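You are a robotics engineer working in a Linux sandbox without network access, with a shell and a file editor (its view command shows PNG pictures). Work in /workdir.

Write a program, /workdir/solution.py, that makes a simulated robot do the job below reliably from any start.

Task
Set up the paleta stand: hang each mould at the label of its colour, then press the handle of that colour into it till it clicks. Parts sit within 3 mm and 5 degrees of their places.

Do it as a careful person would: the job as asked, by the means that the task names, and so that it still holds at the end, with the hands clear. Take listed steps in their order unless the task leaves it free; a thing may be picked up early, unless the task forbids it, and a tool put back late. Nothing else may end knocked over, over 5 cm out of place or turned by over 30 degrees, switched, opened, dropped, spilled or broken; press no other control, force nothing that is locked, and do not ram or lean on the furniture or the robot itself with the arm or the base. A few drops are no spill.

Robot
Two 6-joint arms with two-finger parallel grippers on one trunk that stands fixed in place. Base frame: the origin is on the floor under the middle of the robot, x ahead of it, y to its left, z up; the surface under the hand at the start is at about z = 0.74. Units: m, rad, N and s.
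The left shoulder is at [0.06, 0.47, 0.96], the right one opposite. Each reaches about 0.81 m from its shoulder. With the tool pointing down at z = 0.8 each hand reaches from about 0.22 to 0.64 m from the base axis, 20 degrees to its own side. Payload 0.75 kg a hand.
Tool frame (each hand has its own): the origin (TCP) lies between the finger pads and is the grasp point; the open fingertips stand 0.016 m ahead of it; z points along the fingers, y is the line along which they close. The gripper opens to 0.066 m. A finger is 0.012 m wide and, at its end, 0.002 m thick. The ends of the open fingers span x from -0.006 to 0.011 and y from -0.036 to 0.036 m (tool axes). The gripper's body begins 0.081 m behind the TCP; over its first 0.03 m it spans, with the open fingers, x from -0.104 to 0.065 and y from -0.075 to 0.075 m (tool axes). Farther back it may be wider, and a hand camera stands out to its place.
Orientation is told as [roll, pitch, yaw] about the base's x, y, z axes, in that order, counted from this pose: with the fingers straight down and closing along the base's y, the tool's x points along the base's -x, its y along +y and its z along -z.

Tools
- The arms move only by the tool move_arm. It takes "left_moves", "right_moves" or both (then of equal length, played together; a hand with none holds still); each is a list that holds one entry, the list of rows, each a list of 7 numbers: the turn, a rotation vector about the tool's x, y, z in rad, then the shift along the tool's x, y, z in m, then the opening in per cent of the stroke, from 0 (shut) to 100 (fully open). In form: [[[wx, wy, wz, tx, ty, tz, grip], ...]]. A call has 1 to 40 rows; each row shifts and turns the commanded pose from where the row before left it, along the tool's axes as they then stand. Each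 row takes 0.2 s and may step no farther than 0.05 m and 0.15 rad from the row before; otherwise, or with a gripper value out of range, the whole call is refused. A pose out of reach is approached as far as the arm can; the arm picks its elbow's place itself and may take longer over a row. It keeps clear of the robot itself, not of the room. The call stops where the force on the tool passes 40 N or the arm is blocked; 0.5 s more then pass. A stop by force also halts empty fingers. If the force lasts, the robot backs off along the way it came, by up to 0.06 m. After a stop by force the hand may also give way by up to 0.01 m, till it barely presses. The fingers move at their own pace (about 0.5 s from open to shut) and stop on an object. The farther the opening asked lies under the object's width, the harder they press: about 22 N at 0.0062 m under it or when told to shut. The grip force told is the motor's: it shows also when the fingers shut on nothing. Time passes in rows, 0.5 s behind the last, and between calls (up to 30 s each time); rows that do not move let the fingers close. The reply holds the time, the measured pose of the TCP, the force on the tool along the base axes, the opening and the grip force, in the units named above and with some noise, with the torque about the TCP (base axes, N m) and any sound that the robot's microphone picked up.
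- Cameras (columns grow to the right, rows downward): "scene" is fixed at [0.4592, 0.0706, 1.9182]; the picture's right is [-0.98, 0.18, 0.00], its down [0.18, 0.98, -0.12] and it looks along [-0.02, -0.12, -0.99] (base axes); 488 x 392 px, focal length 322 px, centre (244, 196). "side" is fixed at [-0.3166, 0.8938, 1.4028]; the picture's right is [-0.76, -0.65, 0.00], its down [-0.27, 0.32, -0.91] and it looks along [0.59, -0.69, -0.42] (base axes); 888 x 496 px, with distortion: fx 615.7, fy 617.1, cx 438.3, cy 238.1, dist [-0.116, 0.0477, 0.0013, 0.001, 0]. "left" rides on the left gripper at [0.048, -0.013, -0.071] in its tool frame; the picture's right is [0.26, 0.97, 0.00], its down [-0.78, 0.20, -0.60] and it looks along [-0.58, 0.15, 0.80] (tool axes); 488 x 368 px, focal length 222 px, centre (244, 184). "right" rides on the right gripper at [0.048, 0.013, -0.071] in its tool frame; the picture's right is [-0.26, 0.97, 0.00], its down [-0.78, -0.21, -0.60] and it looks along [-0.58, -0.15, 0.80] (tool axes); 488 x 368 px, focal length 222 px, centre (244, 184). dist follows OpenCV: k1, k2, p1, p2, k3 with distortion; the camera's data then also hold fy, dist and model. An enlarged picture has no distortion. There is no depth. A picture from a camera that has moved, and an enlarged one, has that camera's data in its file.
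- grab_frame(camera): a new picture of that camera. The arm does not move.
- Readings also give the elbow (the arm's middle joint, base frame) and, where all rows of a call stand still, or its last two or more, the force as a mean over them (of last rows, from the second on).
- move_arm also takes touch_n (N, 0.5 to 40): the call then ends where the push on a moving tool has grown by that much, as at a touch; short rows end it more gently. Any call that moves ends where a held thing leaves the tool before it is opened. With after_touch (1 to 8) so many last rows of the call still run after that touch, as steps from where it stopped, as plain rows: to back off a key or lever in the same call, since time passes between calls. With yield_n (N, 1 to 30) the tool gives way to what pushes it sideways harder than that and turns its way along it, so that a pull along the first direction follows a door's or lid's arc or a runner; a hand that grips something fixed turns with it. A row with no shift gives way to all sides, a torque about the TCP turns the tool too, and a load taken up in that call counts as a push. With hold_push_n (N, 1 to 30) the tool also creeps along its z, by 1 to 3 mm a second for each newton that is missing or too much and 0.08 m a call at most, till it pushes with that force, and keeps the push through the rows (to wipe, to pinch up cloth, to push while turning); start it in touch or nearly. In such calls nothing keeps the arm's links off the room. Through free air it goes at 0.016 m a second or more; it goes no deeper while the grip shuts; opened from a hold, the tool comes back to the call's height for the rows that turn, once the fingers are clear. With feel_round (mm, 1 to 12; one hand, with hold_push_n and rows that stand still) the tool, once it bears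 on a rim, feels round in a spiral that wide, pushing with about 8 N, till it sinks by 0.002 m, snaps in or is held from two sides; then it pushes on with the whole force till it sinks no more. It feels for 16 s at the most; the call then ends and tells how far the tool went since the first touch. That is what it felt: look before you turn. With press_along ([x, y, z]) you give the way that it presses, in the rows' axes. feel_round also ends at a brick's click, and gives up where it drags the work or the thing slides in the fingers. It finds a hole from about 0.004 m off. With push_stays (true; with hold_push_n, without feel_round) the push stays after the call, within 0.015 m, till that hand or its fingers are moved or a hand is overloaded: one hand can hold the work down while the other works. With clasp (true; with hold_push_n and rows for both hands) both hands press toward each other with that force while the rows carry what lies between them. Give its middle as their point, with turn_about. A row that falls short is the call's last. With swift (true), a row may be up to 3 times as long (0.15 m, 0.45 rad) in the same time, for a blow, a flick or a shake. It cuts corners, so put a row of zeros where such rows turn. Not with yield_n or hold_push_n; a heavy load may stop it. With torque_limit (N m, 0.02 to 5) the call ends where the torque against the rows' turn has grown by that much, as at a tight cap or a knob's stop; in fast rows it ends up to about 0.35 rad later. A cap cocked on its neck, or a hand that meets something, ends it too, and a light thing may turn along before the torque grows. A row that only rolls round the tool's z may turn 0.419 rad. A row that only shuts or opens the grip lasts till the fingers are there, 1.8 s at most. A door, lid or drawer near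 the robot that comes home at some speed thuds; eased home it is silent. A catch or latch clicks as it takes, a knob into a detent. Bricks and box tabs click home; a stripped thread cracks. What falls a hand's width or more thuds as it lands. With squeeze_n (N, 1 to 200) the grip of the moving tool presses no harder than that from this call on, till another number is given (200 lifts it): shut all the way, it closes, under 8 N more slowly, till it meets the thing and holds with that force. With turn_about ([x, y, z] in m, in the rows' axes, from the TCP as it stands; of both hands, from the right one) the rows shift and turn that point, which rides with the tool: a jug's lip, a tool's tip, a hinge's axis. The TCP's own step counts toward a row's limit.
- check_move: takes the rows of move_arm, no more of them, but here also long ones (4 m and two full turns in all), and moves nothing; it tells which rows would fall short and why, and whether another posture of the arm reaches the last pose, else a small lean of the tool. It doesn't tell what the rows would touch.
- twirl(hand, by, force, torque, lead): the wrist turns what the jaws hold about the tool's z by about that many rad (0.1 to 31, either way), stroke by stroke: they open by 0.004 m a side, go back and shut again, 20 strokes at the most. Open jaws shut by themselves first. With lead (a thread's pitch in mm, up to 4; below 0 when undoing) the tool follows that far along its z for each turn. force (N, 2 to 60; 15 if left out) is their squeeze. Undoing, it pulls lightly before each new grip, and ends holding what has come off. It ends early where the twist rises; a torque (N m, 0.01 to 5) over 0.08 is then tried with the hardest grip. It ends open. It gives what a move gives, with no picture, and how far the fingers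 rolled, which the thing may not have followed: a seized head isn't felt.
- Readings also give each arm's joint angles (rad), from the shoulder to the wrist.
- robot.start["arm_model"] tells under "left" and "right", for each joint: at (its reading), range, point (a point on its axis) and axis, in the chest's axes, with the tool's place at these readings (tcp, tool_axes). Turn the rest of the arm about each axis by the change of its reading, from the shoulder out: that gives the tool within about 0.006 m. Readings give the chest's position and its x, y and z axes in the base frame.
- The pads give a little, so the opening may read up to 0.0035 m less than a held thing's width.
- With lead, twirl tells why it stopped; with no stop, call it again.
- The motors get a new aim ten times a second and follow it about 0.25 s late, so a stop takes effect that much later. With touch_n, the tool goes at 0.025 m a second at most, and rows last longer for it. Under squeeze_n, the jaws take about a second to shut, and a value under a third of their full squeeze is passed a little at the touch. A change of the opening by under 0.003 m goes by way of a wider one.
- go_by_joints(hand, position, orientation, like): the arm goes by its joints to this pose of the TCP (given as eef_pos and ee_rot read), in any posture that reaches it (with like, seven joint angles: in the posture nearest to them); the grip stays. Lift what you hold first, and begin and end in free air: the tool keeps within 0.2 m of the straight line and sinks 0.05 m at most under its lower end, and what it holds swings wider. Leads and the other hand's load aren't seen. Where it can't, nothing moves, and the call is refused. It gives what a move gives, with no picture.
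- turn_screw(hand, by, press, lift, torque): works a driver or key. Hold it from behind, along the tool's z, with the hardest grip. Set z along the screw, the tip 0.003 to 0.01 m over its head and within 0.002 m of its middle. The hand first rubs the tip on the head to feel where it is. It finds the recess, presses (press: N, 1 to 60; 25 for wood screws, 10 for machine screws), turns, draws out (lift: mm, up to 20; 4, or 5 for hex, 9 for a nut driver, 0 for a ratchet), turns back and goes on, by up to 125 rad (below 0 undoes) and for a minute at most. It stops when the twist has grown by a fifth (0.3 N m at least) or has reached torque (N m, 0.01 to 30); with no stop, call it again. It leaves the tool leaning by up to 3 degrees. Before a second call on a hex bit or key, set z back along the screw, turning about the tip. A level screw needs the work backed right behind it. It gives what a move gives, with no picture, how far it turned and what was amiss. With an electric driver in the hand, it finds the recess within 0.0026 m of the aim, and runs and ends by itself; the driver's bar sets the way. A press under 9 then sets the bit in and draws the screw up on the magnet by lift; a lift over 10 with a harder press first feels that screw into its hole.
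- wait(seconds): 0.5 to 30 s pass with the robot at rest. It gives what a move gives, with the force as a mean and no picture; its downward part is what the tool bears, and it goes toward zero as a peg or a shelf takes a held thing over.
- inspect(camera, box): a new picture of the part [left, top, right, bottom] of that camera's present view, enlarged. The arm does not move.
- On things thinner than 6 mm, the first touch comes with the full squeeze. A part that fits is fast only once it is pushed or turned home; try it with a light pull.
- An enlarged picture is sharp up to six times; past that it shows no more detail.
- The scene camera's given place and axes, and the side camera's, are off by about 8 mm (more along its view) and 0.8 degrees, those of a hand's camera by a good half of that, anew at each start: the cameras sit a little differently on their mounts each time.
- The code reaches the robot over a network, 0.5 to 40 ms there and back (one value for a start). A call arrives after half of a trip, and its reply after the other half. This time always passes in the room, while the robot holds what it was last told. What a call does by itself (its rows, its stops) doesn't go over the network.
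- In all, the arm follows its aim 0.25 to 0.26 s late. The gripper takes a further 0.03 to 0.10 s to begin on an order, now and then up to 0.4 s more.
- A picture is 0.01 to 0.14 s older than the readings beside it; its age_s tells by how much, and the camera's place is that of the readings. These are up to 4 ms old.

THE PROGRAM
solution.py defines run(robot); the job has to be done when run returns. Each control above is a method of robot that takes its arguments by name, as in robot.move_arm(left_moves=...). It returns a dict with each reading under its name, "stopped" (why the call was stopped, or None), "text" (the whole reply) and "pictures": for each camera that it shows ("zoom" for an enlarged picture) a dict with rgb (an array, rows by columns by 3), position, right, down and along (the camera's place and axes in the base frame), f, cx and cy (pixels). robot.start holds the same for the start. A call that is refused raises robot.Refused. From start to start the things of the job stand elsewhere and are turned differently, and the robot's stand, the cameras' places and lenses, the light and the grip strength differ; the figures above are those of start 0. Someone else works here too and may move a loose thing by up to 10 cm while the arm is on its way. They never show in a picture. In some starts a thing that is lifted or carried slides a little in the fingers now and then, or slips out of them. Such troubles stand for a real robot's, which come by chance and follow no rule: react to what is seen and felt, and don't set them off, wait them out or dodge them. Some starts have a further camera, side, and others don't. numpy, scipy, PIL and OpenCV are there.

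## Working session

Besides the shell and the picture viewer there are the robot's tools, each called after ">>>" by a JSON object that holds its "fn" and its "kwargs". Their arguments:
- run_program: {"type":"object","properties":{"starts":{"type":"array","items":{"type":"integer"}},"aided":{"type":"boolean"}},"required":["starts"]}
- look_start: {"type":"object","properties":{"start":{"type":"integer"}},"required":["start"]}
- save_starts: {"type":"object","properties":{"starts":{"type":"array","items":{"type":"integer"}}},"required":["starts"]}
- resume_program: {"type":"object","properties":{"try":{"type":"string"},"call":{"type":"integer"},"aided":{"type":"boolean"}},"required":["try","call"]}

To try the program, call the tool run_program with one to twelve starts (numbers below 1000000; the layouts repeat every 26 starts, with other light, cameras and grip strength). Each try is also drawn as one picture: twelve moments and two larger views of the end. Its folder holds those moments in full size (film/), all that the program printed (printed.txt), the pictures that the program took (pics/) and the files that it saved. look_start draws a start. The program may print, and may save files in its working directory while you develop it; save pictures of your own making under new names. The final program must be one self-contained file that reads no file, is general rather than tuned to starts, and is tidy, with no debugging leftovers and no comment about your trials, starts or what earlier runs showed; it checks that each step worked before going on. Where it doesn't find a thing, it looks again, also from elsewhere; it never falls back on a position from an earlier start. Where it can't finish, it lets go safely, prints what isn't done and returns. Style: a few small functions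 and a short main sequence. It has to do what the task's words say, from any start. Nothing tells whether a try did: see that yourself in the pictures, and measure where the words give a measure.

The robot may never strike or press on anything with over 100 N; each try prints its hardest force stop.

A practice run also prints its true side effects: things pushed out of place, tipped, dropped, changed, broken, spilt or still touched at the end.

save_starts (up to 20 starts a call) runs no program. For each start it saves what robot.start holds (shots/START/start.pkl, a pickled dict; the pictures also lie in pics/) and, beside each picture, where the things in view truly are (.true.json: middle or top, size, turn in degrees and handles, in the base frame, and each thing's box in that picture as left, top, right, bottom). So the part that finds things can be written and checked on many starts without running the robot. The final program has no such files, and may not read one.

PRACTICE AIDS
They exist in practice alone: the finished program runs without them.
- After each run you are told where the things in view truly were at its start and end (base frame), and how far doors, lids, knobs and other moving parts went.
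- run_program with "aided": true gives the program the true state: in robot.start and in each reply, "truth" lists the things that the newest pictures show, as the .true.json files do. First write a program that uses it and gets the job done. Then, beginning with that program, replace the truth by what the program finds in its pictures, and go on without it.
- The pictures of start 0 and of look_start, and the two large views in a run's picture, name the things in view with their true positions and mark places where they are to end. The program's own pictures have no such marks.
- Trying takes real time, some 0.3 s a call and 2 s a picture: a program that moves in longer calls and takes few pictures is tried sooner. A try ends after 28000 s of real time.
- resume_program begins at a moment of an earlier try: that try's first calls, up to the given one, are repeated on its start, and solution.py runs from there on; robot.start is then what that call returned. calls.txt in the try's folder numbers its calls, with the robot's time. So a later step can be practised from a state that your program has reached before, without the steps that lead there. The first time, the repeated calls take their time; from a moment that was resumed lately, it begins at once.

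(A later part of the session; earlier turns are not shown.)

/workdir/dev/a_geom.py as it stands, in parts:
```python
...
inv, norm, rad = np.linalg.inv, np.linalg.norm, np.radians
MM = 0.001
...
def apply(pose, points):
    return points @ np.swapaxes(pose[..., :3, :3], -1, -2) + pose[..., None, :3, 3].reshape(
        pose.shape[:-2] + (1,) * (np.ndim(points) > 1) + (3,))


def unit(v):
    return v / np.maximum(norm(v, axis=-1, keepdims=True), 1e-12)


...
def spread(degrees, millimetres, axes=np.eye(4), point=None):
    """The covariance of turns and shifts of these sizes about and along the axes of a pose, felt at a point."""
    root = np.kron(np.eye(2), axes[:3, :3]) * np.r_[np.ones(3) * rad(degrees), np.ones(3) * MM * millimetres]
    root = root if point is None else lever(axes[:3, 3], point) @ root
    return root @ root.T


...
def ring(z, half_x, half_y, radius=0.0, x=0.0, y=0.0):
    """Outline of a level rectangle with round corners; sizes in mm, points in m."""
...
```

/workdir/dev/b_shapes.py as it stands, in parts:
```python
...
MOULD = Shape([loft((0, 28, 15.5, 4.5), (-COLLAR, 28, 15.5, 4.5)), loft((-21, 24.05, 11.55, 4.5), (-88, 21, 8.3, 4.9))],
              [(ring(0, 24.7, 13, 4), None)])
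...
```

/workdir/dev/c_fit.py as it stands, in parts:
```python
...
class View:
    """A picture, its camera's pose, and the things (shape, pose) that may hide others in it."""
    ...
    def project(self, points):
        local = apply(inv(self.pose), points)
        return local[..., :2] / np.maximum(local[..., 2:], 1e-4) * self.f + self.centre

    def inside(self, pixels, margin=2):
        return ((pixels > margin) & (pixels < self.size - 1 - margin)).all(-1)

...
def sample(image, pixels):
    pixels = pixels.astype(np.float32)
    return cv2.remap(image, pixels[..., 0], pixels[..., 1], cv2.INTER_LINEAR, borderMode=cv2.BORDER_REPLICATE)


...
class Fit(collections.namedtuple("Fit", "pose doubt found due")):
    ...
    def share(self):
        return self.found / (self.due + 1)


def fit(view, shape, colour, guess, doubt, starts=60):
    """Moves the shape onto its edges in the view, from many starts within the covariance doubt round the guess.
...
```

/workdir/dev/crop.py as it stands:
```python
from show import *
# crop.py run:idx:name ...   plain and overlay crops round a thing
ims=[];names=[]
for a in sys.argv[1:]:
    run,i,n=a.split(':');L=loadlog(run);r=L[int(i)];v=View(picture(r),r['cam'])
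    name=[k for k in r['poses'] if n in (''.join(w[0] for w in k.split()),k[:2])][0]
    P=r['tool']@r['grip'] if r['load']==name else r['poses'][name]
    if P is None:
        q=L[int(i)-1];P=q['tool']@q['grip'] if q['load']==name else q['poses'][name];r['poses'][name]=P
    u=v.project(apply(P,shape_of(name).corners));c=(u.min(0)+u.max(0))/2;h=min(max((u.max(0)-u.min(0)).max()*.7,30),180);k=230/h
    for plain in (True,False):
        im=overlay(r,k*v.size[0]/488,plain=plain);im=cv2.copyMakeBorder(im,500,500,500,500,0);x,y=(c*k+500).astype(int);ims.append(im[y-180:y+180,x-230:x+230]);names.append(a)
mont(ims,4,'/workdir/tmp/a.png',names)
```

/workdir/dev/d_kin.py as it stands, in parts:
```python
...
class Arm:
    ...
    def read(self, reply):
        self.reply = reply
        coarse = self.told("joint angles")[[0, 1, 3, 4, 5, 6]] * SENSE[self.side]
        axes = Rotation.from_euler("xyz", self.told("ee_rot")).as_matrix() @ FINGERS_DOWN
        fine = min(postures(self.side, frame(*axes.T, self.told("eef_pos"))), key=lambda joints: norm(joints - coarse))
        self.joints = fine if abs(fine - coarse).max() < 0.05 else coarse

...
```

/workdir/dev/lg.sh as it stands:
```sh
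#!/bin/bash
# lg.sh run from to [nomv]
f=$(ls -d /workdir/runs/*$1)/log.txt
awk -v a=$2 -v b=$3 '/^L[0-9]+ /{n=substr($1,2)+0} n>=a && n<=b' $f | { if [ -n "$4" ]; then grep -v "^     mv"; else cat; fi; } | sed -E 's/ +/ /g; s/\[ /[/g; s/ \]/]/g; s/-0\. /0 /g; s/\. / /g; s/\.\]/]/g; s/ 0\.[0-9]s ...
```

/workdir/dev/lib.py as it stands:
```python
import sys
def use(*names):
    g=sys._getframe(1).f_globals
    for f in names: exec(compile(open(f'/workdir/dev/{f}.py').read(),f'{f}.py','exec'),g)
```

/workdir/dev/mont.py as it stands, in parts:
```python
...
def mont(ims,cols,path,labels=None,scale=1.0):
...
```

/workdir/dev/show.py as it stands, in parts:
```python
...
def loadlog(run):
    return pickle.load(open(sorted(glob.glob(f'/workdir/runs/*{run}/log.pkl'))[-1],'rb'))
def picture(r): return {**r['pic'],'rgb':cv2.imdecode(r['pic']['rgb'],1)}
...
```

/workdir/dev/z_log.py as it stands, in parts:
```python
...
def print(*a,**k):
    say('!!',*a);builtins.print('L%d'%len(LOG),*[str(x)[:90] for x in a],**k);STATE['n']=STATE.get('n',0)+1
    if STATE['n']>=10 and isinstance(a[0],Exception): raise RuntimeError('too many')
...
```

View /workdir/tmp/a.png

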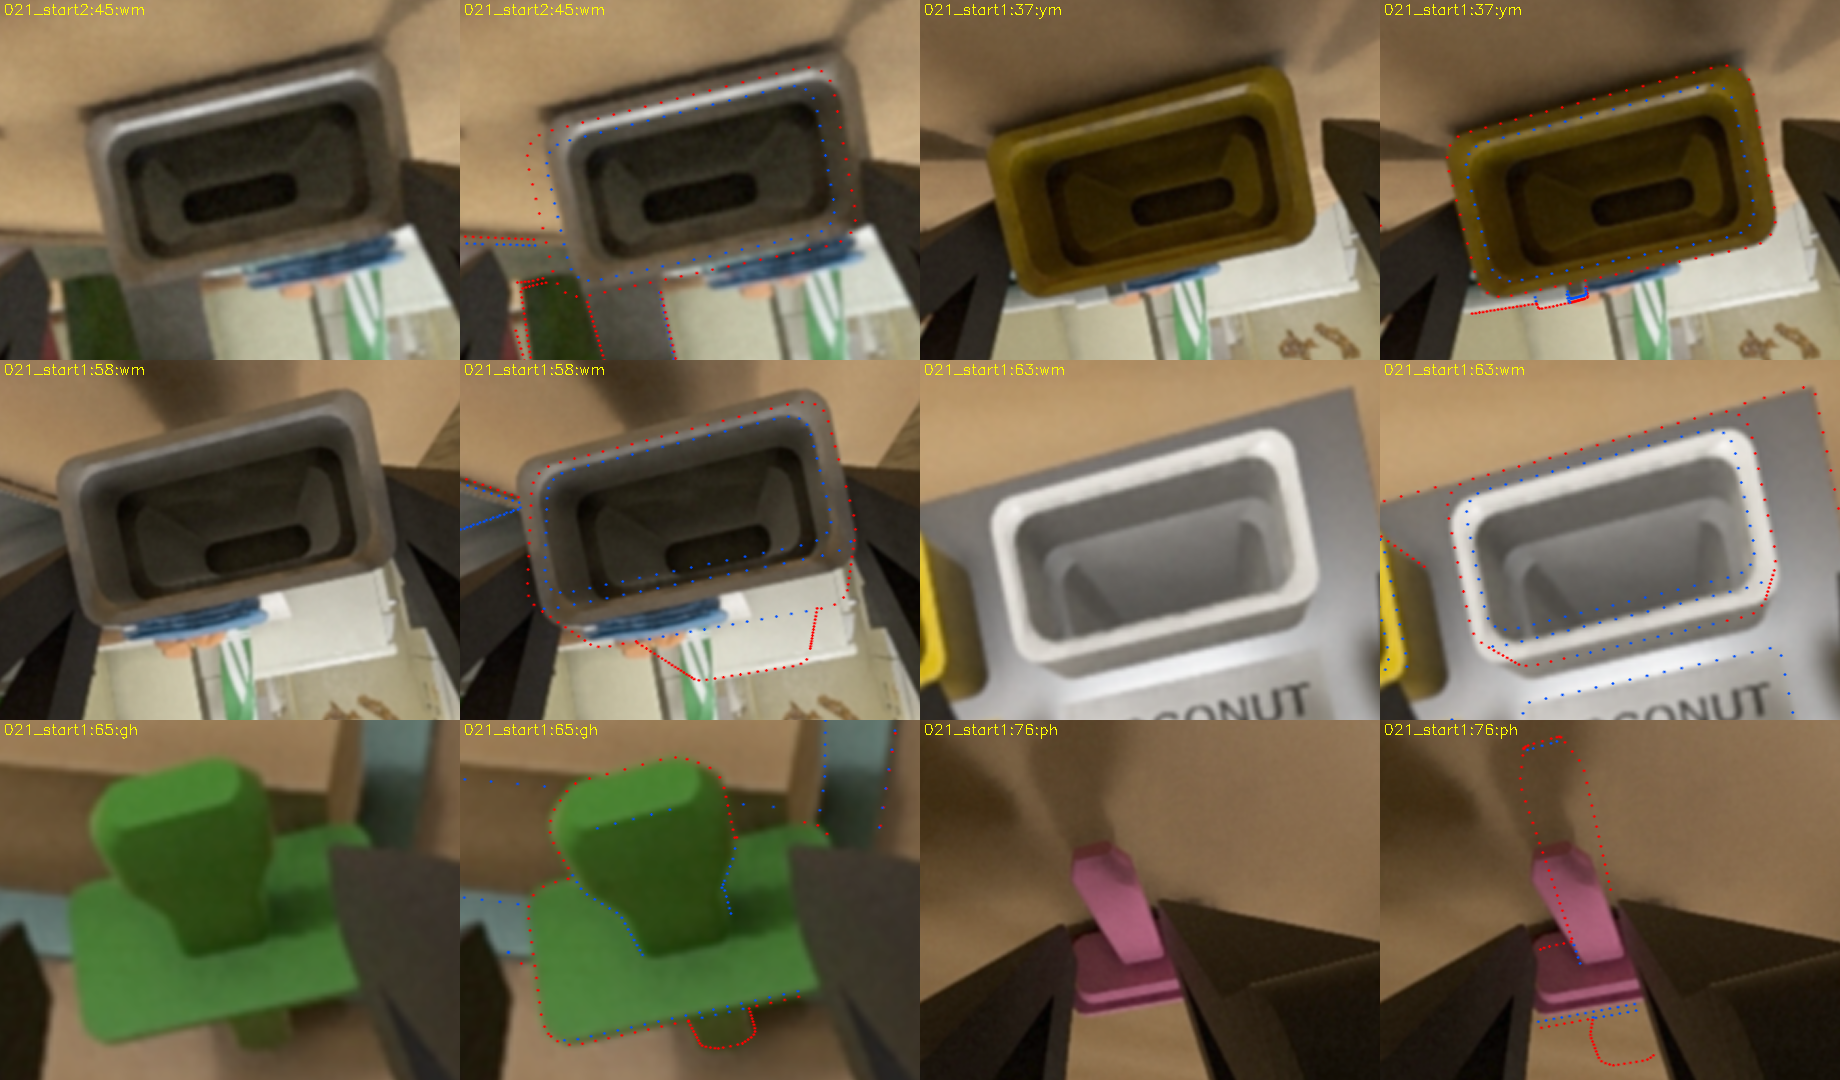

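```bash
cd /workdir/dev; for s in 0 1 2 3; do echo "-- $s"; ./lg.sh 021_start$s 0 999 1 | awk '/## pick/{p=$3" "$5" "$6} /## lay_down/{l=1} /## let_go/{if(l){print p, "|", prev; n=1;next}} /^L/{if(n){print "    ",$0;n=0;l=0}; prev=$0; sub(/.* E\[/,"E[",prev)}' | grep -A1 "^.h" | grep -v "^--" | sed 's/ d \[[^]]*\]//' | cut -c1-150; done; ./lg.sh 021_start0 72 84
```

```text
-- 0
gh w24 p112^> | E[-3 0 3] tilt 78/78 rel[0 -1 3]
     L73 r t267 gh:112/112 E[-3 -1 2] tilt 78/78
ph w14 p112v> | E[-1 1 1] tilt 78/77 rel[3 0 1]
     L91 r t328 ho:22/33 ph:45/63 [ph 29/46 m14] E[0 0 -2] tilt 99/105 3.2s
yh w9 p90v> | E[-2 0 2] tilt 68/68 rel[1 -1 2]
     L183 r t772 ho:45/67 ph:68/78 yh:123/130 E[-3 0 2] tilt 70/71
-- 1
ph w14 p105v> | E[-7 4 -0] tilt 78/78 rel[0 3 -1]
     L76 r t329 ph:21/62 [ph 30/66 m-2] 2.2s
-- 2
gh w14 p75v> | E[1 2 1] tilt 78/77 rel[0 -1 1]
     L129 r t489 st:22/34 bo:48/66 gh:64/69 E[2 3 -5] tilt 103/105
-- 3
gh w24 p112v> | E[5 -1 1] tilt 78/78 rel[-1 -1 1]
     L90 r t324 st:42/51 gm:37/39 pm:19/22 gh:33/61 [gh 63/71 m55] E[5 1 0] tilt 105/105 2.3s
wh w14 p105^> | E[9 0 2] tilt 78/77 rel[4 0 2]
     L105 r t377 ho:20/28 wh:109/110 E[9 0 2] tilt 78/78
L72 r t264 d [0 0 0 0 0 0] load:79/79 d[-0.3 0.1 -0.3 -0.2 0 -0] E[-3 0 3] tilt 78/78 rel[0 -1 3]
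 mv r 9 err [-0.1 0.2 0 -0.7 0.7 1.3] q F [-6.4 -7.3 4.6] o23.0
## let_go
 mv r 42 err [0.2 0.2 -0.1 0 0.2 2.4] q F [7.1 8.3 -5] o31.0
L73 r t267 d [0 0 0 0 -0.1 -0.3] gh:112/112 E[-3 -1 2] tilt 78/78
## pick gh l2 w24 p37^ [367.7 10 755.4]
 mv r 680 err [-0.2 -0.5 0 -1.8 3 -0.1] q [-0.68, -1.02, 2.05, 0.0, 2.0, 0.02] F [2.5 -2.2 5] o31.0
 mv l 518 err [-0.1 0.1 0.3 1.2 0.7 0.9] q [-0.62, 0.25, 1.95, -0.97, 0.7, 1.55] F [-4.7 4.3 0.7] o33.1
L74 l t278 d [0.3 0 -0.3 -0.4 -0.4 -1] st:233/252 gm:91/104 pm:34/36 ym:29/30 wm:67/79 gh:87/88 E[-3 0 -0] tilt 78/78
 mv l 115 err [0.1 -0.1 0 0.5 -1.1 -0.2] q [-0.7, 0.56, 1.9, -1.36, 0.52, 1.94] F [-4.8 4.3 3.2] o33.1
L75 l t280 d [-0.2 0.5 0.5 1 -0.5 -1.2] st:64/79 gm:0/34 wm:44/59 gh:51/54 E[-3 0 -1] tilt 78/78
 mv l 22 err [0 -0.1 0.1 0.9 -0.4 1.3] q F [-5 5.6 3] o33.1
L76 l t281 d [0 -0.1 -0.3 -0.4 0.2 1.2] st:68/75 wm:42/50 yh:65/70 gh:39/45 E[-4 0 0] tilt 78/78
 mv l 16 err [-0.1 0.4 0.5 2.4 0.5 -0.1] q F [-5.1 5.7 3.8] o33.1
 mv l 4 err [-0.2 -0.2 0 1.3 -1.8 2.4] q F [5.6 -5.4 -5.2] o33.1
 mv l 2 err [0 -0.1 0 0 -1 0.6] q F [1 0.1 3.3] o33.1
L77 l t284 d [0 0 0 -0.1 0 0.5] st:53/60 wm:38/47 yh:64/69 gh:38/40 E[-4 0 1] tilt 78/78
 mv l 35 err [0.2 -0.4 -0.3 -0.5 -0.1 -0.3] q F [5.4 -5.4 -5.2] o23.0
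L78 l t286 d [0 0.2 0.1 -0.7 0.3 -1.2] st:46/54 pm:9/21 wm:30/31 yh:40/47 load:28/31 d[-0.3 -2.4 0.1 -0.6 0.2 -1.3] E[-4 0 -0] tilt 80/80 rel[-1 0 -0]
## press
 mv l 289 err [-0.4 0 0.2 1 -0.3 4.3] q [-0.9, 0.5, 0.99, 0.41, 1.08, 2.4] F [0.5 -0.2 -4.2] o23.0
L79 l t290 d [-0.2 -0.2 0.1 0.5 -0.3 0.9] wm:39/51 st:23/23 load:22/31 d[0 0 -0.2 0 0.3 -0.1] E[-2 0 -1] tilt 1/0 rel[2 0 -2]
 mv l 117 err [0.2 -0.1 0.1 -0.7 1.4 0.3] q F [0.5 -1.4 3] o23.0
L80 l t292 d [0.3 -0.3 -0.3 0 0.1 2.5] bo:45/50 ym:18/22 wm:36/39 st:105/105 load:22/31 d[0.1 0 -0.1 -0.1 0.1 0.1] E[-3 0 1] tilt 1/1 rel[1 0 1]
 mv l 53 err [0.2 -0.1 0.2 0.4 0.7 0.5] q F [0.9 -1.5 3] o23.0
L81 l t293 d [0 -0.1 0 0 0.2 0] bo:43/44 ym:36/42 st:80/80 load:21/31 d[0.1 -0.2 -0.1 -0.3 0.1 0.1] E[-3 1 1] tilt 1/0 rel[1 0 0]
 mv l 14 err [0.1 0 0.1 1 0.1 0.8] q F [0.6 -0.4 3] o23.0
 mv l 1 err [-0.3 -0.3 -0.1 0.3 -0.1 2] q F [9.1 -11.1 -2.7] o23.0
 mv l 8 err [-0.2 -0.1 -0.1 0.9 0.5 1.5] q F [-0.7 -0.8 2.8] o23.0
 mv l 2 err [-0.1 0.1 -0.1 0.3 0.2 1.2] q F [-7.7 9.9 0.4] o23.0
 mv l 4 err [-0.6 -0.3 -0.1 2.4 -2.9 3.9] q F [1 0 3.4] o23.0
 mv l 3 err [-0.4 -0.4 -0.3 1.4 -2.3 3.3] q F [1.2 -2.5 7.6] o23.0 heard: snap
## let_go
 mv l 41 err [0 0.1 0.1 0.5 0.4 1.6] q F [7.9 -9.4 -2.2] o31.0
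L82 l t302 d [-0.1 -0.1 0 0 0.4 -0.8] st:120/121 bo:48/52 pm:30/45 ym:58/71 wm:23/33 gh:52/52 E[-3 2 -0] tilt 0/0
## pick ph r-9 w14 p112v> [650.2 -405.5 757.3]
 mv l 656 err [0.5 -0.6 0 0.8 -3.6 1.4] q [0.61, -1.01, 2.05, 0.01, 2.0, -0.08] F [2.3 0.7 4.6] o31.0
 mv r 565 err [0 -0.1 0.1 -0.1 1.2 1.8] q [0.08, 0.8, 0.75, 0.03, 1.53, -0.29] F [-15.3 -1.4 -3.6] o23.0
L83 r t314 d [-0.3 0 0.2 -0.3 -2.2 -0] ph:119/121 E[-2 1 -1] tilt 106/105
 mv r 121 err [0.2 0.3 0 -1.2 1.6 0.1] q F [2.2 0 2.5] o23.0
L84 r t316 d [0 0 0 0.4 0.2 -0.1] ph:76/79 E[-2 1 -1] tilt 106/105
 mv r 23 err [-0.1 0.1 -0.1 -0.4 0 1.2] q F [-13.5 -2 1.9] o23.0
```

```bash
cd /workdir/dev; W=150 ./lg.sh 021_start3 55 58; echo ...; W=150 ./lg.sh 021_start3 62 66 1;echo ...;  W=150 ./lg.sh 021_start3 93 95 1; echo; W=170 ./lg.sh 021_start1 92 97 1; echo; W=170 ./lg.sh 021_start2 78 86 1
```

```text
L55 r t204 d [-0.2 -0.1 -0.2 0.3 -0.9 -1] ho:51/63 gm:23/30 pm:62/83 ym:43/52 wh:74/75 st:114/119 load:88/100 d[-0.2 -4.3 0.2 -0.4 0 1.4] E[17 -4 -4] 
 mv r 5 err [-0.1 0.1 0.1 2.4 -0.9 1] q F [11.9 11.9 -0.2] o54.8
 mv r 2 err [0.1 -0.4 0.2 0.2 -0.4 1] q F [10.4 9.4 -1.5] o54.8
L56 r t206 d [0.1 0 -0.1 -0.1 0.4 0.6] ho:52/58 gm:34/42 pm:73/85 ym:34/43 wh:90/94 st:109/113 load:82/100 d[-0.1 -0.1 0 0 0.1 0.1] E[17 -3 -2] tilt 1
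 mv r 19 err [1.2 -3.6 0.8 10.9 0.2 30.4] q F [8.1 2.2 23.6] o55.1
 mv r 1 err [1.3 -3.7 0.3 11.4 -0.3 30.3] q F [7.8 0.7 24.7] o54.8
 mv r 0 err [1.3 -3.8 0.2 11.4 -0.7 30.6] q F [9.3 -0.3 28.4] o54.8
L57 r t210 d [0.1 0 0 -0.4 1 -0.5] ho:39/41 gm:32/40 pm:42/51 wh:100/102 st:142/146 load:83/103 d[1.1 4.1 0.2 5.1 -0.1 -1.4] E[31 -2 -2] tilt 8/22 rel
 mv r 1 err [2.3 -4 -0.2 15.6 -0.4 32.5] q F [-1.8 -6.8 19.2] o55.1
 mv r 4 err [1.8 -3.6 0.5 12 0.8 32.6] q F [16.5 6 32.1] o54.8
 mv r 1 err [1.6 -3.9 0.5 11.3 1.5 32.4] q F [6.6 5.8 1.8] o54.8  stopped in row 3 (right hand): F at 40 N (the readings are from after the stop); the
!! the right arm was stopped: stopped in row 3 (right hand): F at 40 N (the readings are from after the stop); the commanded pose is now the measured 
## recover
 mv r 46 err [0.6 0.4 -0.1 -9.8 4.9 9.6] q F [-0.3 -0.8 -5.7] o54.8 
L58 SURVEY le:116/116 st:275/291 ho:176/223 bo:321/327 gm:74/86 pm:64/89 ym:51/89 [ym -] gh:103/114 ph:121/128 yh:61/61 wh:95/131
## hang
 mv r 97 err [0.6 -0.8 -0.3 -0.4 -1.1 11] q [0.79, 0.63, 0.71, -0.18, 1.69, -2.31] F [-9.1 -10.4 -7.1] o54.8 
...
L62 r t224 d [0 0 -0.1 -0.1 0.4 -0.3] ho:36/43 gm:37/44 pm:43/53 wh:93/95 st:136/144 load:73/100 d[-2.5 -23.9 -1.6 5.4 -0.5 -0.7] E[12 -4 -1] tilt 21/
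L63 r t229 d [0.2 0 0 -0.3 0.9 0.3] gm:26/30 wh:93/95 st:106/132 [st 101/142 m68] load:103/117 d[3.5 -25 3.2 2.5 0.5 2.6] E[7 0 -0] tilt 23/23 rel[1 0
L64 r t234 d [0.2 0.3 0.1 -0.1 0.3 0.4] ph:36/38 wh:29/29 st:95/125 [st 96/125 m73] load:101/122 d[0.9 -26.4 0.6 1.7 0 6.1] E[6 0 -3] tilt 25/24 rel[0
L65 r t238 d [0 -0.2 0.2 -0.4 1.3 0.5] ym:12/25 st:53/77 [st 18/29 m10] load:78/86 d[-1.5 -24.1 -0.8 2.8 0 6] E[7 -1 -1] tilt 21/21 rel[0 1 -0] 1.2s
!! the right hand does not get into place
## recover
L66 SURVEY le:116/116 st:313/325 ho:208/249 bo:317/327 gm:74/86 pm:60/89 ym:52/89 [ym -] gh:104/114 ph:122/128 yh:61/61 wh:91/131
## lay_down
...
L93 SURVEY le:116/116 st:307/312 ho:212/249 bo:316/327 gm:71/86 pm:64/90 ym:48/90 [ym -] wm:54/89 [wm 14/30 m0] gh:120/128 ph:124/129 yh:61/61 wh:107/
## pick yh r2 w9 p29^ [376.5 -252.6 819.6]
L94 r t349 d [-0.5 0.3 -0.1 5.4 -0.1 -2.4] st:64/65 ho:142/149 wh:119/127 yh:0/58 [yh 0/3 m-23]
!! the yellow handle is not where it was
## recover
L95 SURVEY le:116/116 st:306/312 ho:219/253 bo:316/327 gm:70/86 pm:64/90 ym:48/90 [ym 6/7 m-14] wm:55/89 gh:119/128 ph:124/129 [yh 61/61 m59] wh:105/1
## peek

L92 r t399 d [0 0 0 -0.1 0 0] st:54/54 ho:16/26 wm:47/68 yh:21/27 wh:44/58 [wh 49/54 m44] E[-6 0 1] tilt 7/5 2.5s
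L93 r t404 d [0.1 0.1 -0.2 -0.9 0.2 0.2] st:43/43 ho:6/29 wm:49/68 yh:24/27 wh:43/57 [wh 48/50 m44] E[-8 0 1] tilt 6/6 2.9s
L94 r t410 d [0 0.2 -0.1 -1.5 0.2 -0.2] st:39/39 ho:2/29 wm:46/67 yh:23/27 wh:43/56 [wh 48/51 m44] E[-9 0 1] tilt 5/6 2.2s
L95 r t415 d [0 0 0 0 0 -0.1] st:33/33 ho:0/26 wm:41/58 yh:18/22 wh:37/57 [wh 49/51 m45] E[-12 0 2] tilt 7/6 4.2s
L96 r t423 d [0 -0.3 -0.1 1.4 -0.7 -0.6] st:45/48 ho:2/58 wm:22/35 wh:26/66 [wh 51/51 m49] E[-7 0 1] tilt 3/5 3.0s
!! the white handle is not where it was
## recover
L97 SURVEY le:122/122 st:335/367 ho:40/259 [ho 252/262 m245] bo:317/320 gm:91/96 pm:75/96 ym:1/86 [ym -] wm:58/103 [wm 24/36 m-4] gh:10/65 [gh 102/123 m84] ph:131/136 yh:
## peek

L78 r t323 d [-0.2 0 0 0 0.3 -1] gm:38/42 pm:31/48 wh:87/90 st:133/137 load:74/98 d[0.2 28.1 0.7 -3.5 0.1 2.4] E[20 4 3] tilt 28/1 rel[19 1 3]
L79 r t325 d [-0.1 0.2 0.1 0.8 -0.8 -0.9] ho:59/67 gm:22/32 pm:68/87 ym:52/67 wh:67/67 st:136/149 load:80/98 d[0 0 0.2 0.1 0.1 -0.1] E[19 4 -8] tilt 0/28 rel[17 1 -8]
L80 r t328 d [-0.1 0.1 0 0.1 0.3 0.4] ho:42/53 pm:31/36 ym:48/73 wh:24/24 st:124/127 load:100/117 d[-0.3 -50.8 -2 6.2 -0.3 -0.5] E[2 2 1] tilt 52/53 rel[2 -1 1]
L81 r t333 d [0.3 0.2 0.2 -0.6 1.9 -0.5] pm:24/45 wh:46/46 st:32/86 [st 22/40 m8] 1.0s
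!! the stand is not where it was
## recover
L82 SURVEY le:124/131 [st 167/171 m164] ho:43/59 [ho 49/58 m41] bo:253/305 gm:87/108 [gm 81/98 m65] pm:93/107 ym:50/71 [ym 19/21 m15] gh:92/105 wh:20/20
## lay_down
!! the right arm finds no free way
## recover
L83 SURVEY le:110/110 st:168/171 ho:70/91 [ho 73/90 m59] bo:254/305 gm:86/108 [gm 79/98 m62] pm:92/107 ym:40/51 [ym 12/16 m7] gh:113/126
## lay_down
L84 r t356 d [-0.3 0.9 0.1 -2 0.2 -5.8] ho:72/85 ph:25/28 load:80/86 d[0 -54.3 -0.1 -1.7 0 9] E[2 5 -3] tilt 137/138 rel[1 2 -3]
!! the right arm cannot get there
## recover
L85 SURVEY le:120/133 st:325/332 ho:151/185 bo:255/305 gm:86/108 [gm 79/98 m62] pm:92/107 ym:88/109 gh:113/126 ph:71/82 yh:59/97 wh:88/93
## lay_down
L86 r t362 d [0 0 0 0 0 0] ho:33/46 load:83/87 d[0.2 0.3 0.4 0.6 -0.1 -0.5] E[2 4 -2] tilt 84/84 rel[2 0 -2]
```

```bash
cd /workdir/dev; python3 crop.py 021_start3:56:wm 021_start3:57:wm 021_start3:94:yh 021_start1:95:wh 021_start1:96:wh 021_start2:81:wm && echo ok
```

```text
ok
```

View /workdir/tmp/a.png

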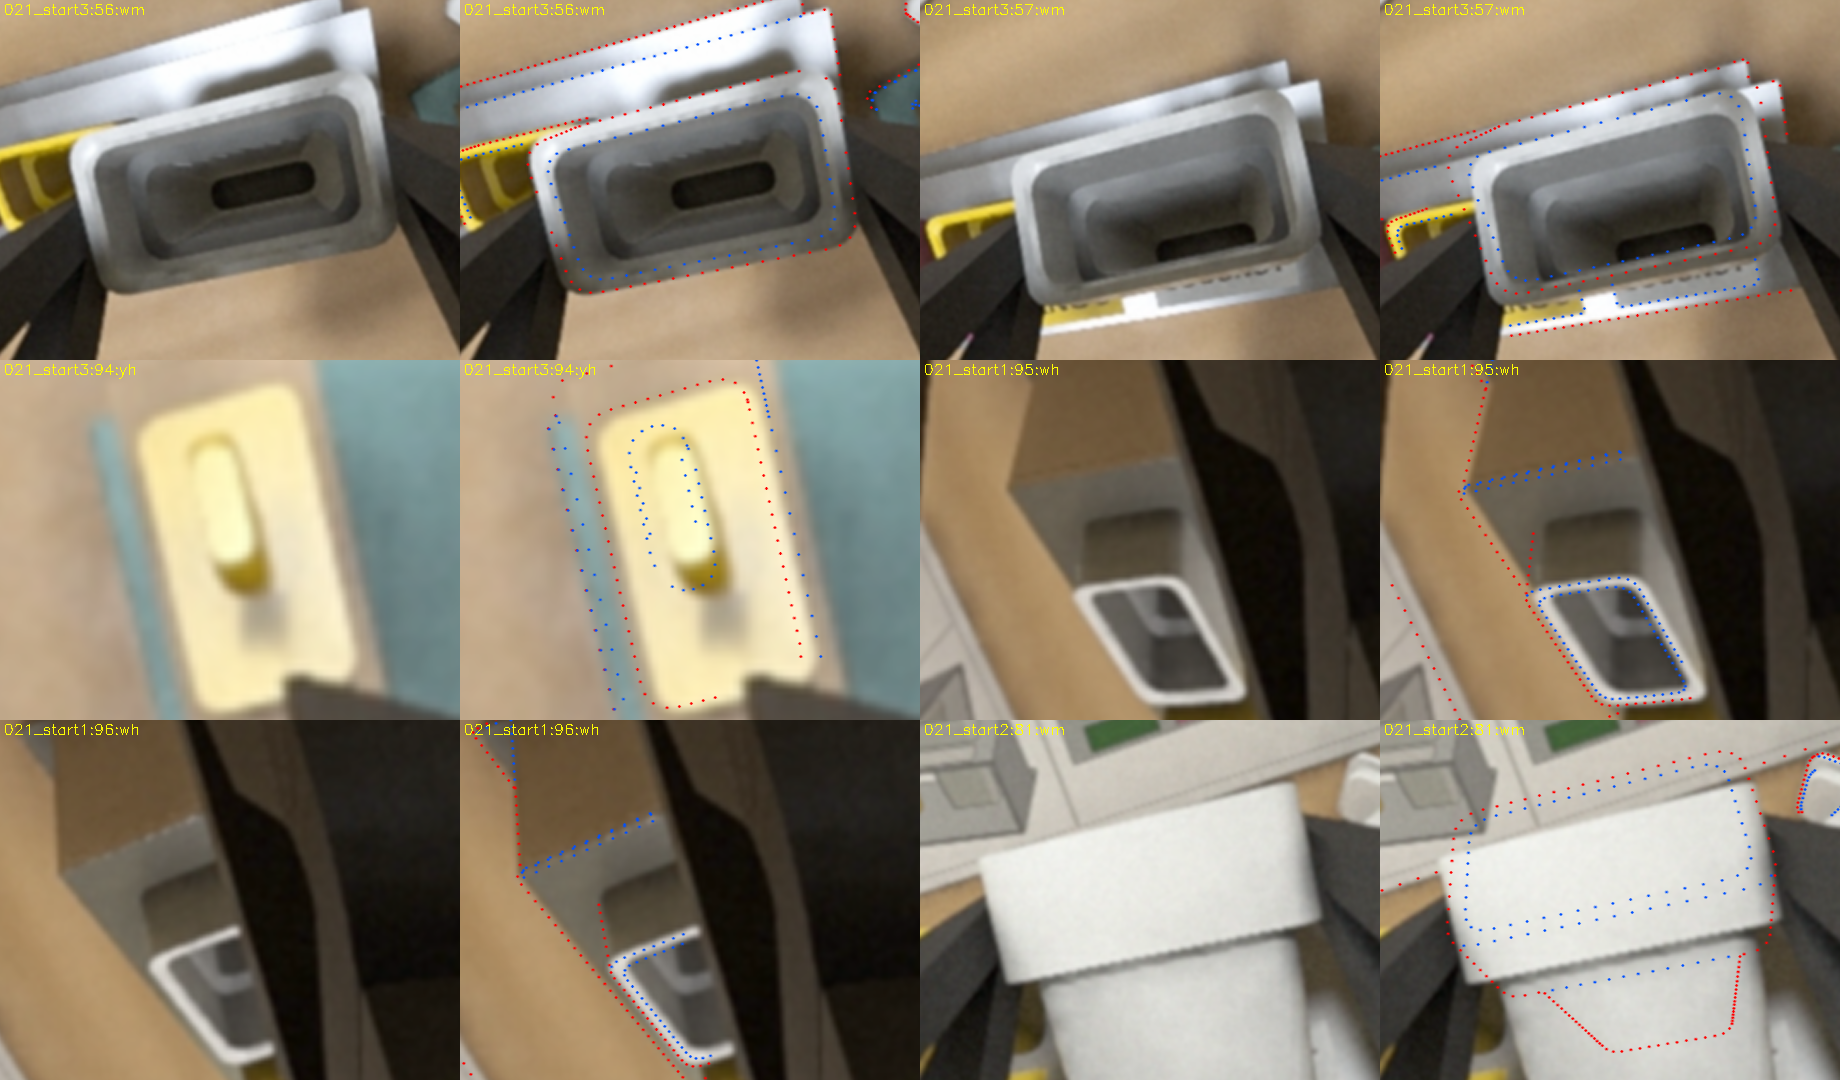

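```bash
cd /workdir/dev; sed -i "s/if n in (''.join(w\[0\] for w in k.split()),k\[:2\])/if n==(''.join(w[0] for w in k.split()) if ' ' in k else k[:2])/" crop.py; W=170 ./lg.sh 021_start1 86 96; python3 show.py 021_start1 89 90 91 92 94 96
```

```text
L86 r t377 d [-0.2 0.2 0.1 -0.1 0.7 -0.8] st:54/54 gm:27/31 wm:13/21 yh:52/54 E[-7 0 0] tilt 1/0
## pick wh r2 w9 p7^ [488.6 -306 818.5]
 mv r 249 err [-0.2 -0.5 0.1 0.4 -0.7 -0.2] q [0.52, 0.22, 1.43, -0.21, 1.4, -1.02] F [1.5 0.9 -4.5] o18.9 
L87 r t382 d [-0.7 0.1 -0.4 -0.6 -3 -1.5] st:69/78 ho:99/148 pm:34/37 wm:78/83 yh:62/63 wh:65/65 E[-5 0 3] tilt 10/0
 mv r 113 err [-0.2 0 0 -1.8 0.9 4] q [0.49, 0.33, 1.65, -0.22, 1.07, -0.97] F [0 1.1 2.6] o18.9 
L88 r t383 d [-0.1 0 0 0 -0.3 0.1] st:73/74 ho:30/45 pm:28/36 wm:61/78 yh:36/42 wh:47/57 E[-5 0 3] tilt 10/0
 mv r 24 err [0.1 -0.4 0.3 -0.5 1.1 4.8] q F [0.3 2.7 9.3] o18.9 
 mv r 1 err [0.2 -0.5 0.2 0.5 0.9 4.6] q F [-5.6 -0.5 10.7] o19.1 
 mv r 0 err [0.2 -0.7 0.1 0.9 0.9 4.3] q F [-8.9 -4 13.1] o19.1 
L89 r t386 d [0 0 -0.1 -0.4 0 0.2] st:63/63 ho:15/29 wm:50/69 yh:21/25 wh:44/57 [wh 46/49 m41] E[-6 0 1] tilt 10/3 1.9s
 mv r 3 err [0.1 -0.7 -0.1 1.9 1.5 5.1] q F [-8.7 -2.3 11.7] o18.9 
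 mv r 0 err [0.3 -0.5 0.3 2 1.2 4.8] q F [-3.3 1.9 17.7] o19.1 
 mv r 1 err [0.5 -0.7 -0.2 2.8 1.3 4.9] q F [1.4 3.8 17] o19.1 
L90 r t390 d [0 0 -0.1 -0.5 -0.1 0.1] st:55/57 ho:15/26 wm:50/69 yh:23/26 wh:44/56 [wh 47/50 m43] E[-6 0 1] tilt 9/4 2.8s
 mv r 2 err [0.5 -0.7 -0.1 1.5 0.9 5.2] q F [-9.8 -3.4 12.6] o18.9 
 mv r 1 err [0.3 -0.6 0 1.2 0.5 5] q F [4 6.5 20.9] o19.1 
 mv r 0 err [0.3 -0.5 0.1 0.9 0.2 4.9] q F [4.1 5.7 21.3] o19.1 
L91 r t395 d [0 0 0 0 0.1 0] st:58/58 ho:15/24 wm:48/68 yh:24/26 wh:45/57 [wh 48/49 m44] E[-6 0 1] tilt 8/5 2.0s
 mv r 1 err [-0.1 -0.5 0 0.5 1.4 5.4] q F [-11.4 -2.5 13.1] o18.6 
 mv r 0 err [0.5 -0.7 -0.1 0.8 1.3 5] q F [2.7 5.5 24.1] o18.6 
 mv r 0 err [0.5 -0.7 0 0.8 1.1 5] q F [-3.6 2.4 20.9] o18.6 
L92 r t399 d [0 0 0 -0.1 0 0] st:54/54 ho:16/26 wm:47/68 yh:21/27 wh:44/58 [wh 49/54 m44] E[-6 0 1] tilt 7/5 2.5s
 mv r 5 err [1.2 -2.2 0.1 2.3 4 20.2] q F [-8.3 3.4 34.9] o17.9 
 mv r 1 err [1 -2.2 0.4 3.2 3.3 19.7] q F [-15.7 -1 28.4] o18.2 
 mv r 0 err [1 -2.3 0.3 3.3 3.2 19.6] q F [-13 1.5 28.4] o18.4 
L93 r t404 d [0.1 0.1 -0.2 -0.9 0.2 0.2] st:43/43 ho:6/29 wm:49/68 yh:24/27 wh:43/57 [wh 48/50 m44] E[-8 0 1] tilt 6/6 2.9s
 mv r 4 err [1.3 -2.2 -0.1 3.2 3.3 20.3] q F [-17 -1.1 24.4] o17.9 
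 mv r 0 err [1.2 -2.2 0 3.2 3.2 20.1] q F [-3.6 6 34.1] o18.4 
 mv r 0 err [1.1 -2.2 0.2 3 3.1 20.1] q F [-9.2 3 30.3] o18.4 
L94 r t410 d [0 0.2 -0.1 -1.5 0.2 -0.2] st:39/39 ho:2/29 wm:46/67 yh:23/27 wh:43/56 [wh 48/51 m44] E[-9 0 1] tilt 5/6 2.2s
 mv r 6 err [1.1 -2.4 0 4.2 2.8 20.6] q F [-18.8 -0.6 25.6] o17.9 
 mv r 0 err [1.1 -2.3 -0.1 4.3 2.6 20.2] q F [0.5 7.5 36.9] o18.2 
 mv r 0 err [1 -2.3 0.2 4.2 2.6 20.3] q F [-4.7 5.8 34.5] o18.4 
L95 r t415 d [0 0 0 0 0 -0.1] st:33/33 ho:0/26 wm:41/58 yh:18/22 wh:37/57 [wh 49/51 m45] E[-12 0 2] tilt 7/6 4.2s
 mv r 10 err [1.1 -2.3 0.5 -0.1 3.6 21.4] q [0.36, 0.58, 1.29, -0.03, 1.35, -1.12] F [-19.3 -1.4 27] o17.0 
 mv r 1 err [1 -1.8 0.3 0.7 3.8 21.7] q F [-19.3 -0.2 24.6] o16.8 
 mv r 3 err [1 -2.3 0.1 3.3 3 21.5] q F [-8 3.9 29.2] o16.8 
L96 r t423 d [0 -0.3 -0.1 1.4 -0.7 -0.6] st:45/48 ho:2/58 wm:22/35 wh:26/66 [wh 51/51 m49] E[-7 0 1] tilt 3/5 3.0s
!! the white handle is not where it was
## recover
 mv r 39 err [-0.5 -0.2 -0.1 -0.6 -2.3 -1.1] q F [1.3 0.2 -4.9] o18.9 
 mv r 506 err [-0.2 -0.4 0.4 -0.2 -0.2 0] q [-0.72, -1.0, 2.05, 0.01, 2.0, -0.03] F [3 -1.4 4] o18.9 
```

View /workdir/tmp/a.png

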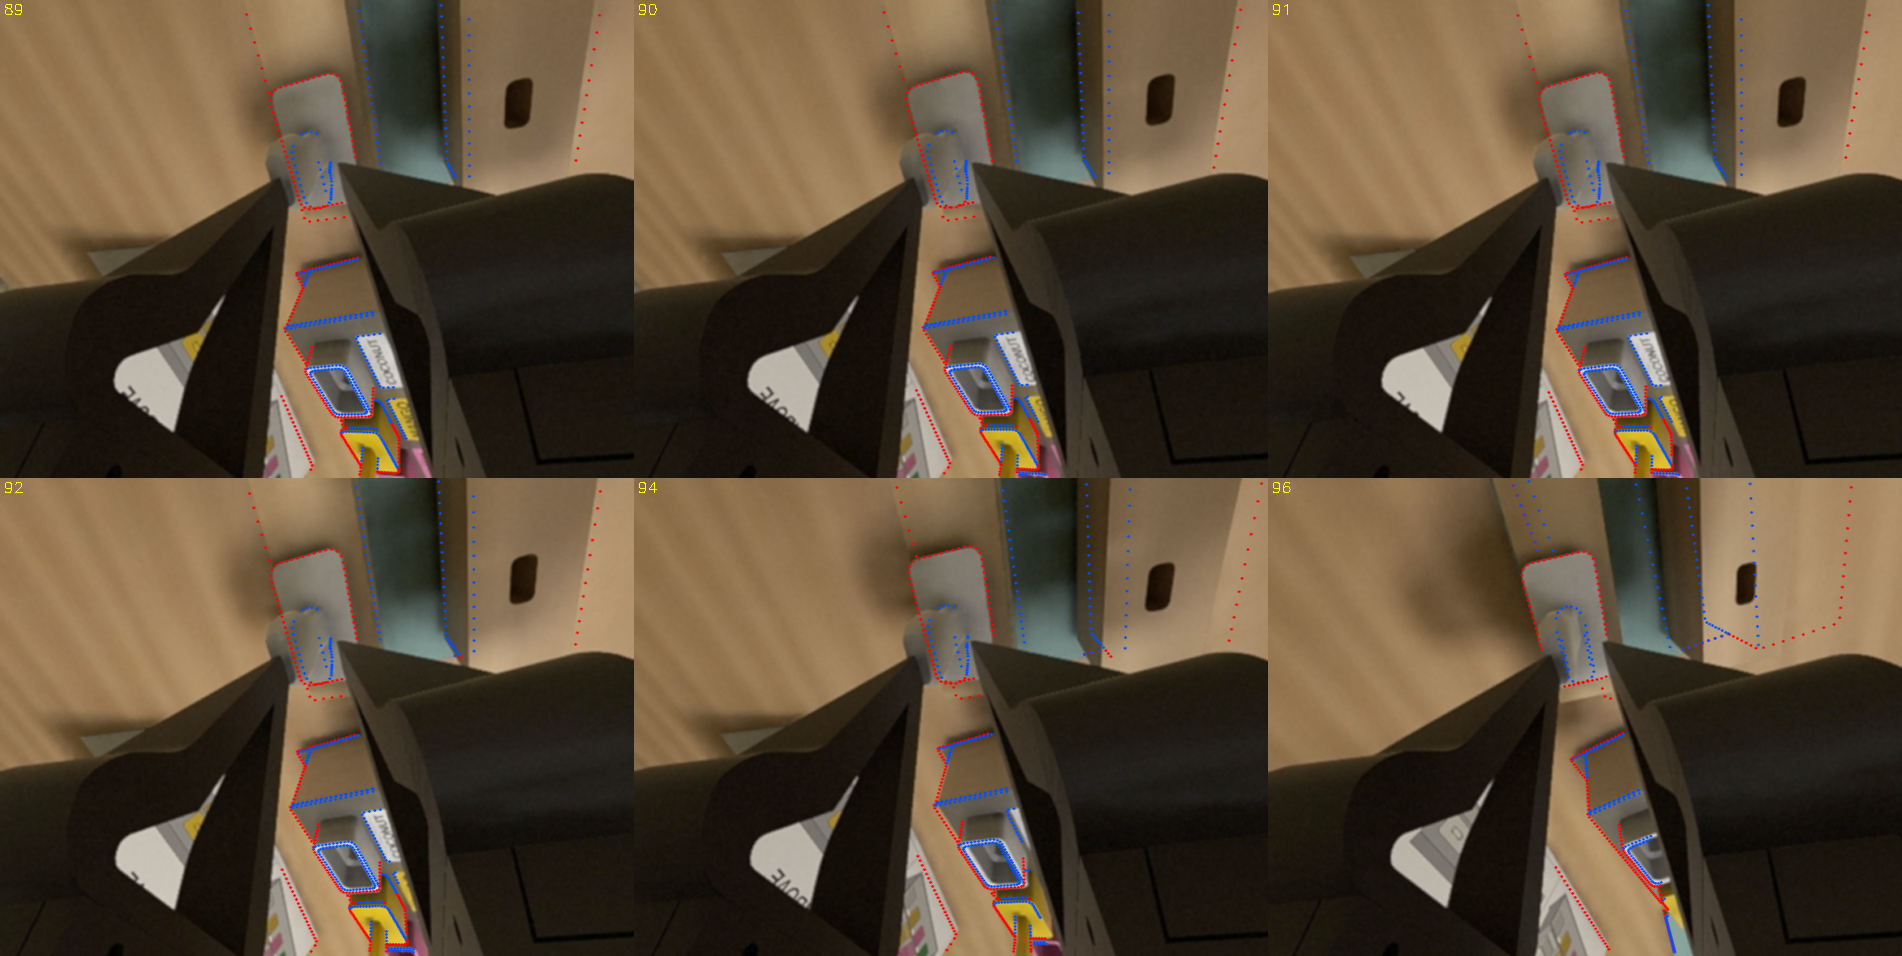

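```bash
cd /workdir/dev; cat > t2.py <<'EOF'
from show import *
# back-project end-on views of moulds onto planes in the mould's frame
rows=[]
for run in ('019_start0','021_start0','021_start1','021_start2','021_start3'):
    L=loadlog(run)
    for i,r in enumerate(L):
        if not r['side']: continue
        for n,P in r['poses'].items():
            if 'mould' not in n: continue
            if r['load']==n: continue
            if P is None: continue
            e=apply(inv(P),r['cam'][:3,3]);d=norm(e);ang=np.degrees(np.arccos(e[2]/d))
            v=View(picture(r),r['cam']) if d<.2 and ang<24 else None
            if v is not None and v.inside(v.project(apply(P,MOULD.corners))).all():
                f=fit(v,MOULD,n.split()[0],P,spread(1,1))
                if f.share()>.85: rows.append((run,i,n,f.pose,v,e,ang))
print(len(rows))
sel=[r for r in rows if 'yellow' in r[2] or 'white' in r[2]];sel=sel[::max(1,len(sel)//4)][:4]
ims=[];names=[]
for run,i,n,P,v,e,ang in sel:
    for z in (0,-20,-84):
        xs,ys=np.arange(-32,32,.125),np.arange(-20,20,.125)
        pts=np.stack(np.broadcast_arrays(xs[None],ys[:,None],z),-1)*MM
        im=sample(v.rgb,v.project(apply(P,pts)));im=(np.clip(im/np.percentile(im[80:-80,80:-80],97),0,1)**.7*255).astype('u1').copy()
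        for x in range(-30,31,5):
            for y in range(-15,16,5): cv2.circle(im,(int((x+32)*8),int((y+20)*8)),1,(255,0,0),-1)
        ims.append(im);names.append('%s %d z%d e%s'%(run[2:],i,z,(e*1000).round()))
mont(ims,3,'/workdir/tmp/a.png',names)
EOF
python3 t2.py
```

```text
106
```

View /workdir/tmp/a.png

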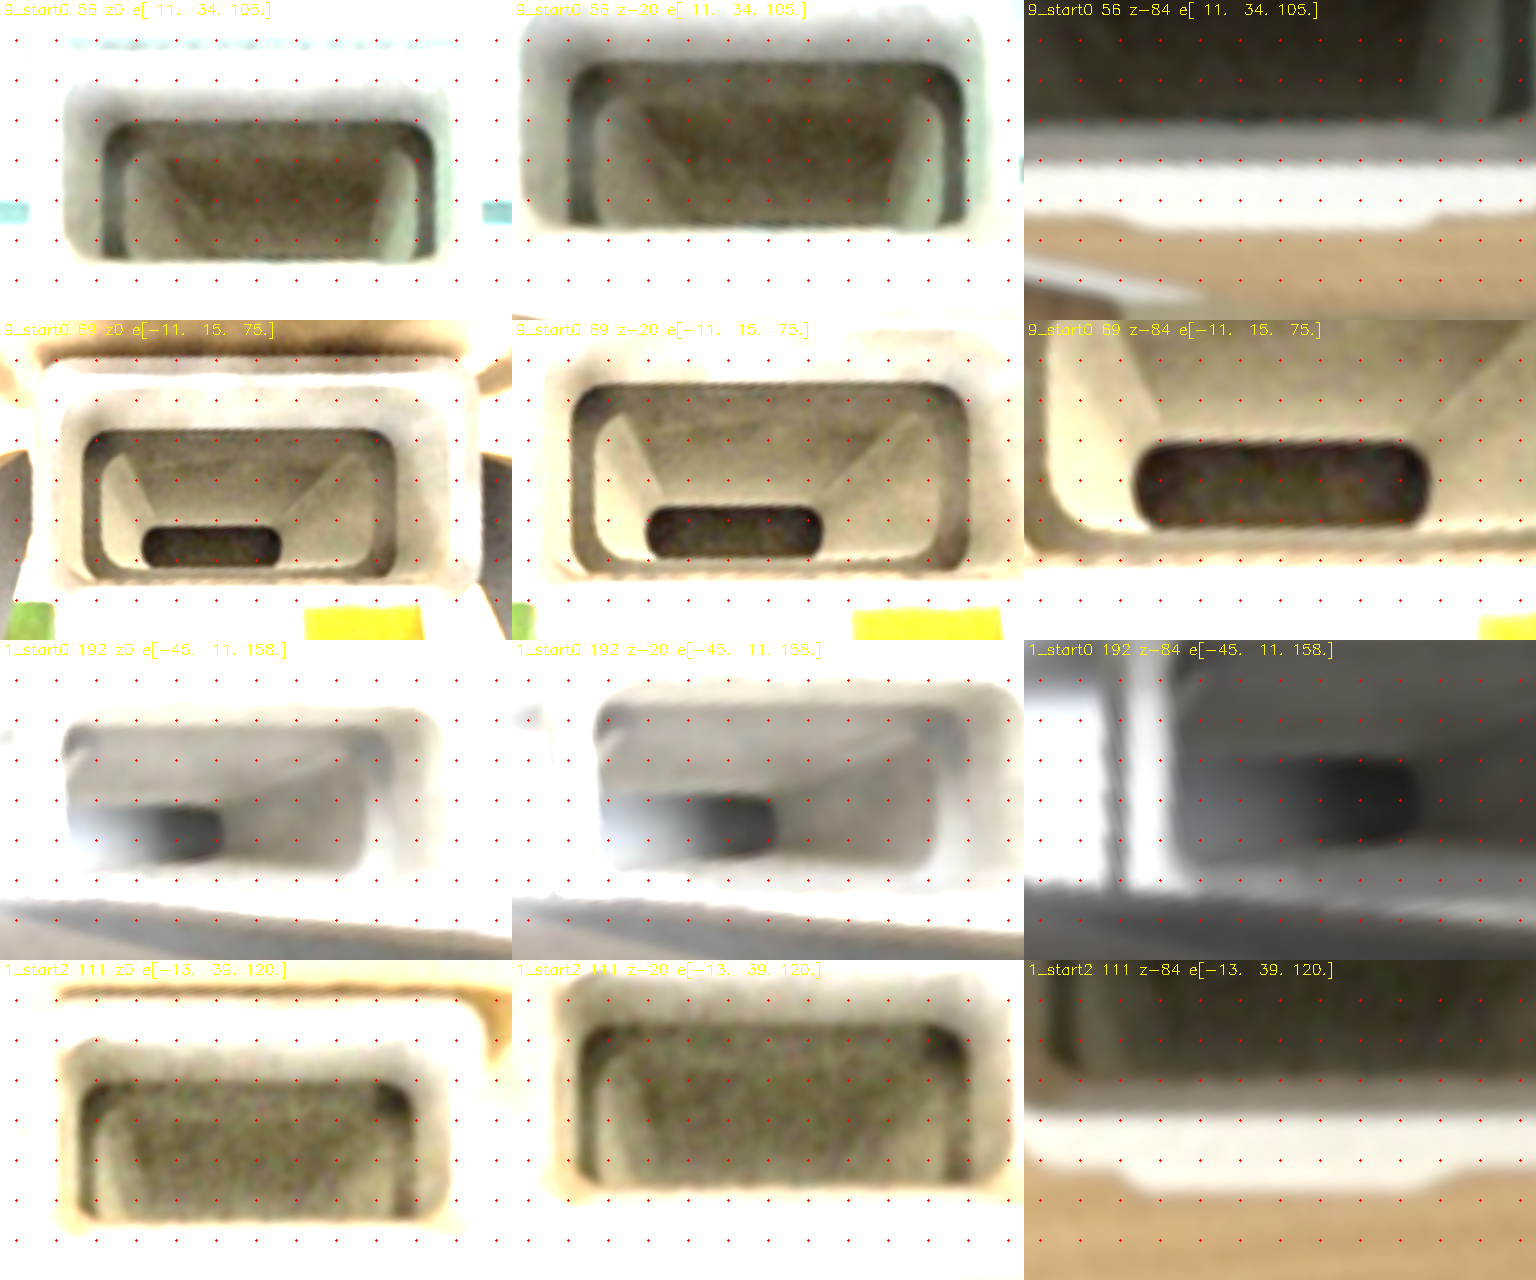

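```bash
cd /workdir/dev; python3 - <<'EOF'
s=open('t2.py').read()
s=s[:s.index('sel=[')]+'''
def score(z,hx,hy,rr,sign):
    R=ring(z,hx,hy,rr);pts=np.vstack([np.linspace(a,b,max(1,int(norm(b-a)/.002)),endpoint=False) for a,b in zip(R,np.roll(R,-1,0))])
    t=unit(np.roll(pts,-1,0)-np.roll(pts,1,0));n=np.cross(t,Z);tot=[]
    for run,i,nm,P,v,e,ang in rows:
        ok=np.ones(len(pts),bool)
        for zz,a,b in ((0,24.2,12),(-20.5,21.3,9.3)):
            if zz>z+2:
                c=pts+(e-pts)*((zz*MM-pts[:,2])/(e[2]-pts[:,2]))[:,None];ok&=(abs(c[:,0])<a*MM-.0005)&(abs(c[:,1])<b*MM-.0005)
        if ok.sum()<8: continue
        px=v.project(apply(P,pts[ok]));d=unit(v.project(apply(P,pts[ok]+n[ok]*MM))-px)
        g=np.sqrt(sample(v.rgb,np.stack([px+d,px-d]))+.02);g=(g[0]-g[1]).sum(1)
        tot.append(np.mean(abs(g) if sign==0 else sign*g))
    return np.mean(tot)
from scipy.optimize import minimize
for x0,sg in (([-.01,24.7,13,4],1),([-20,24.5,12.2,4],1),([-20,21.8,9.7,4],-1),([-84,18.5,5.5,4.4],1)):
    r=minimize(lambda x:-score(*x,sg),x0,method='Nelder-Mead',options=dict(initial_simplex=np.vstack([x0,x0+np.diag([-1.5,.5,.5,.5])]),maxfev=120))
    print(r.x.round(2),round(-r.fun,3),round(score(*x0,sg),3))
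'''
open('t3.py','w').write(s)
EOF
python3 t3.py
```

```text
106
[-1.52 24.8  12.28  4.79] 0.281 0.049
[-19.28  24.67  12.27   4.27] 0.153 0.128
[-20.04  21.8    9.6    4.6 ] 0.06 0.053
[-81.65  18.46   5.57   4.81] 0.186 0.15
```

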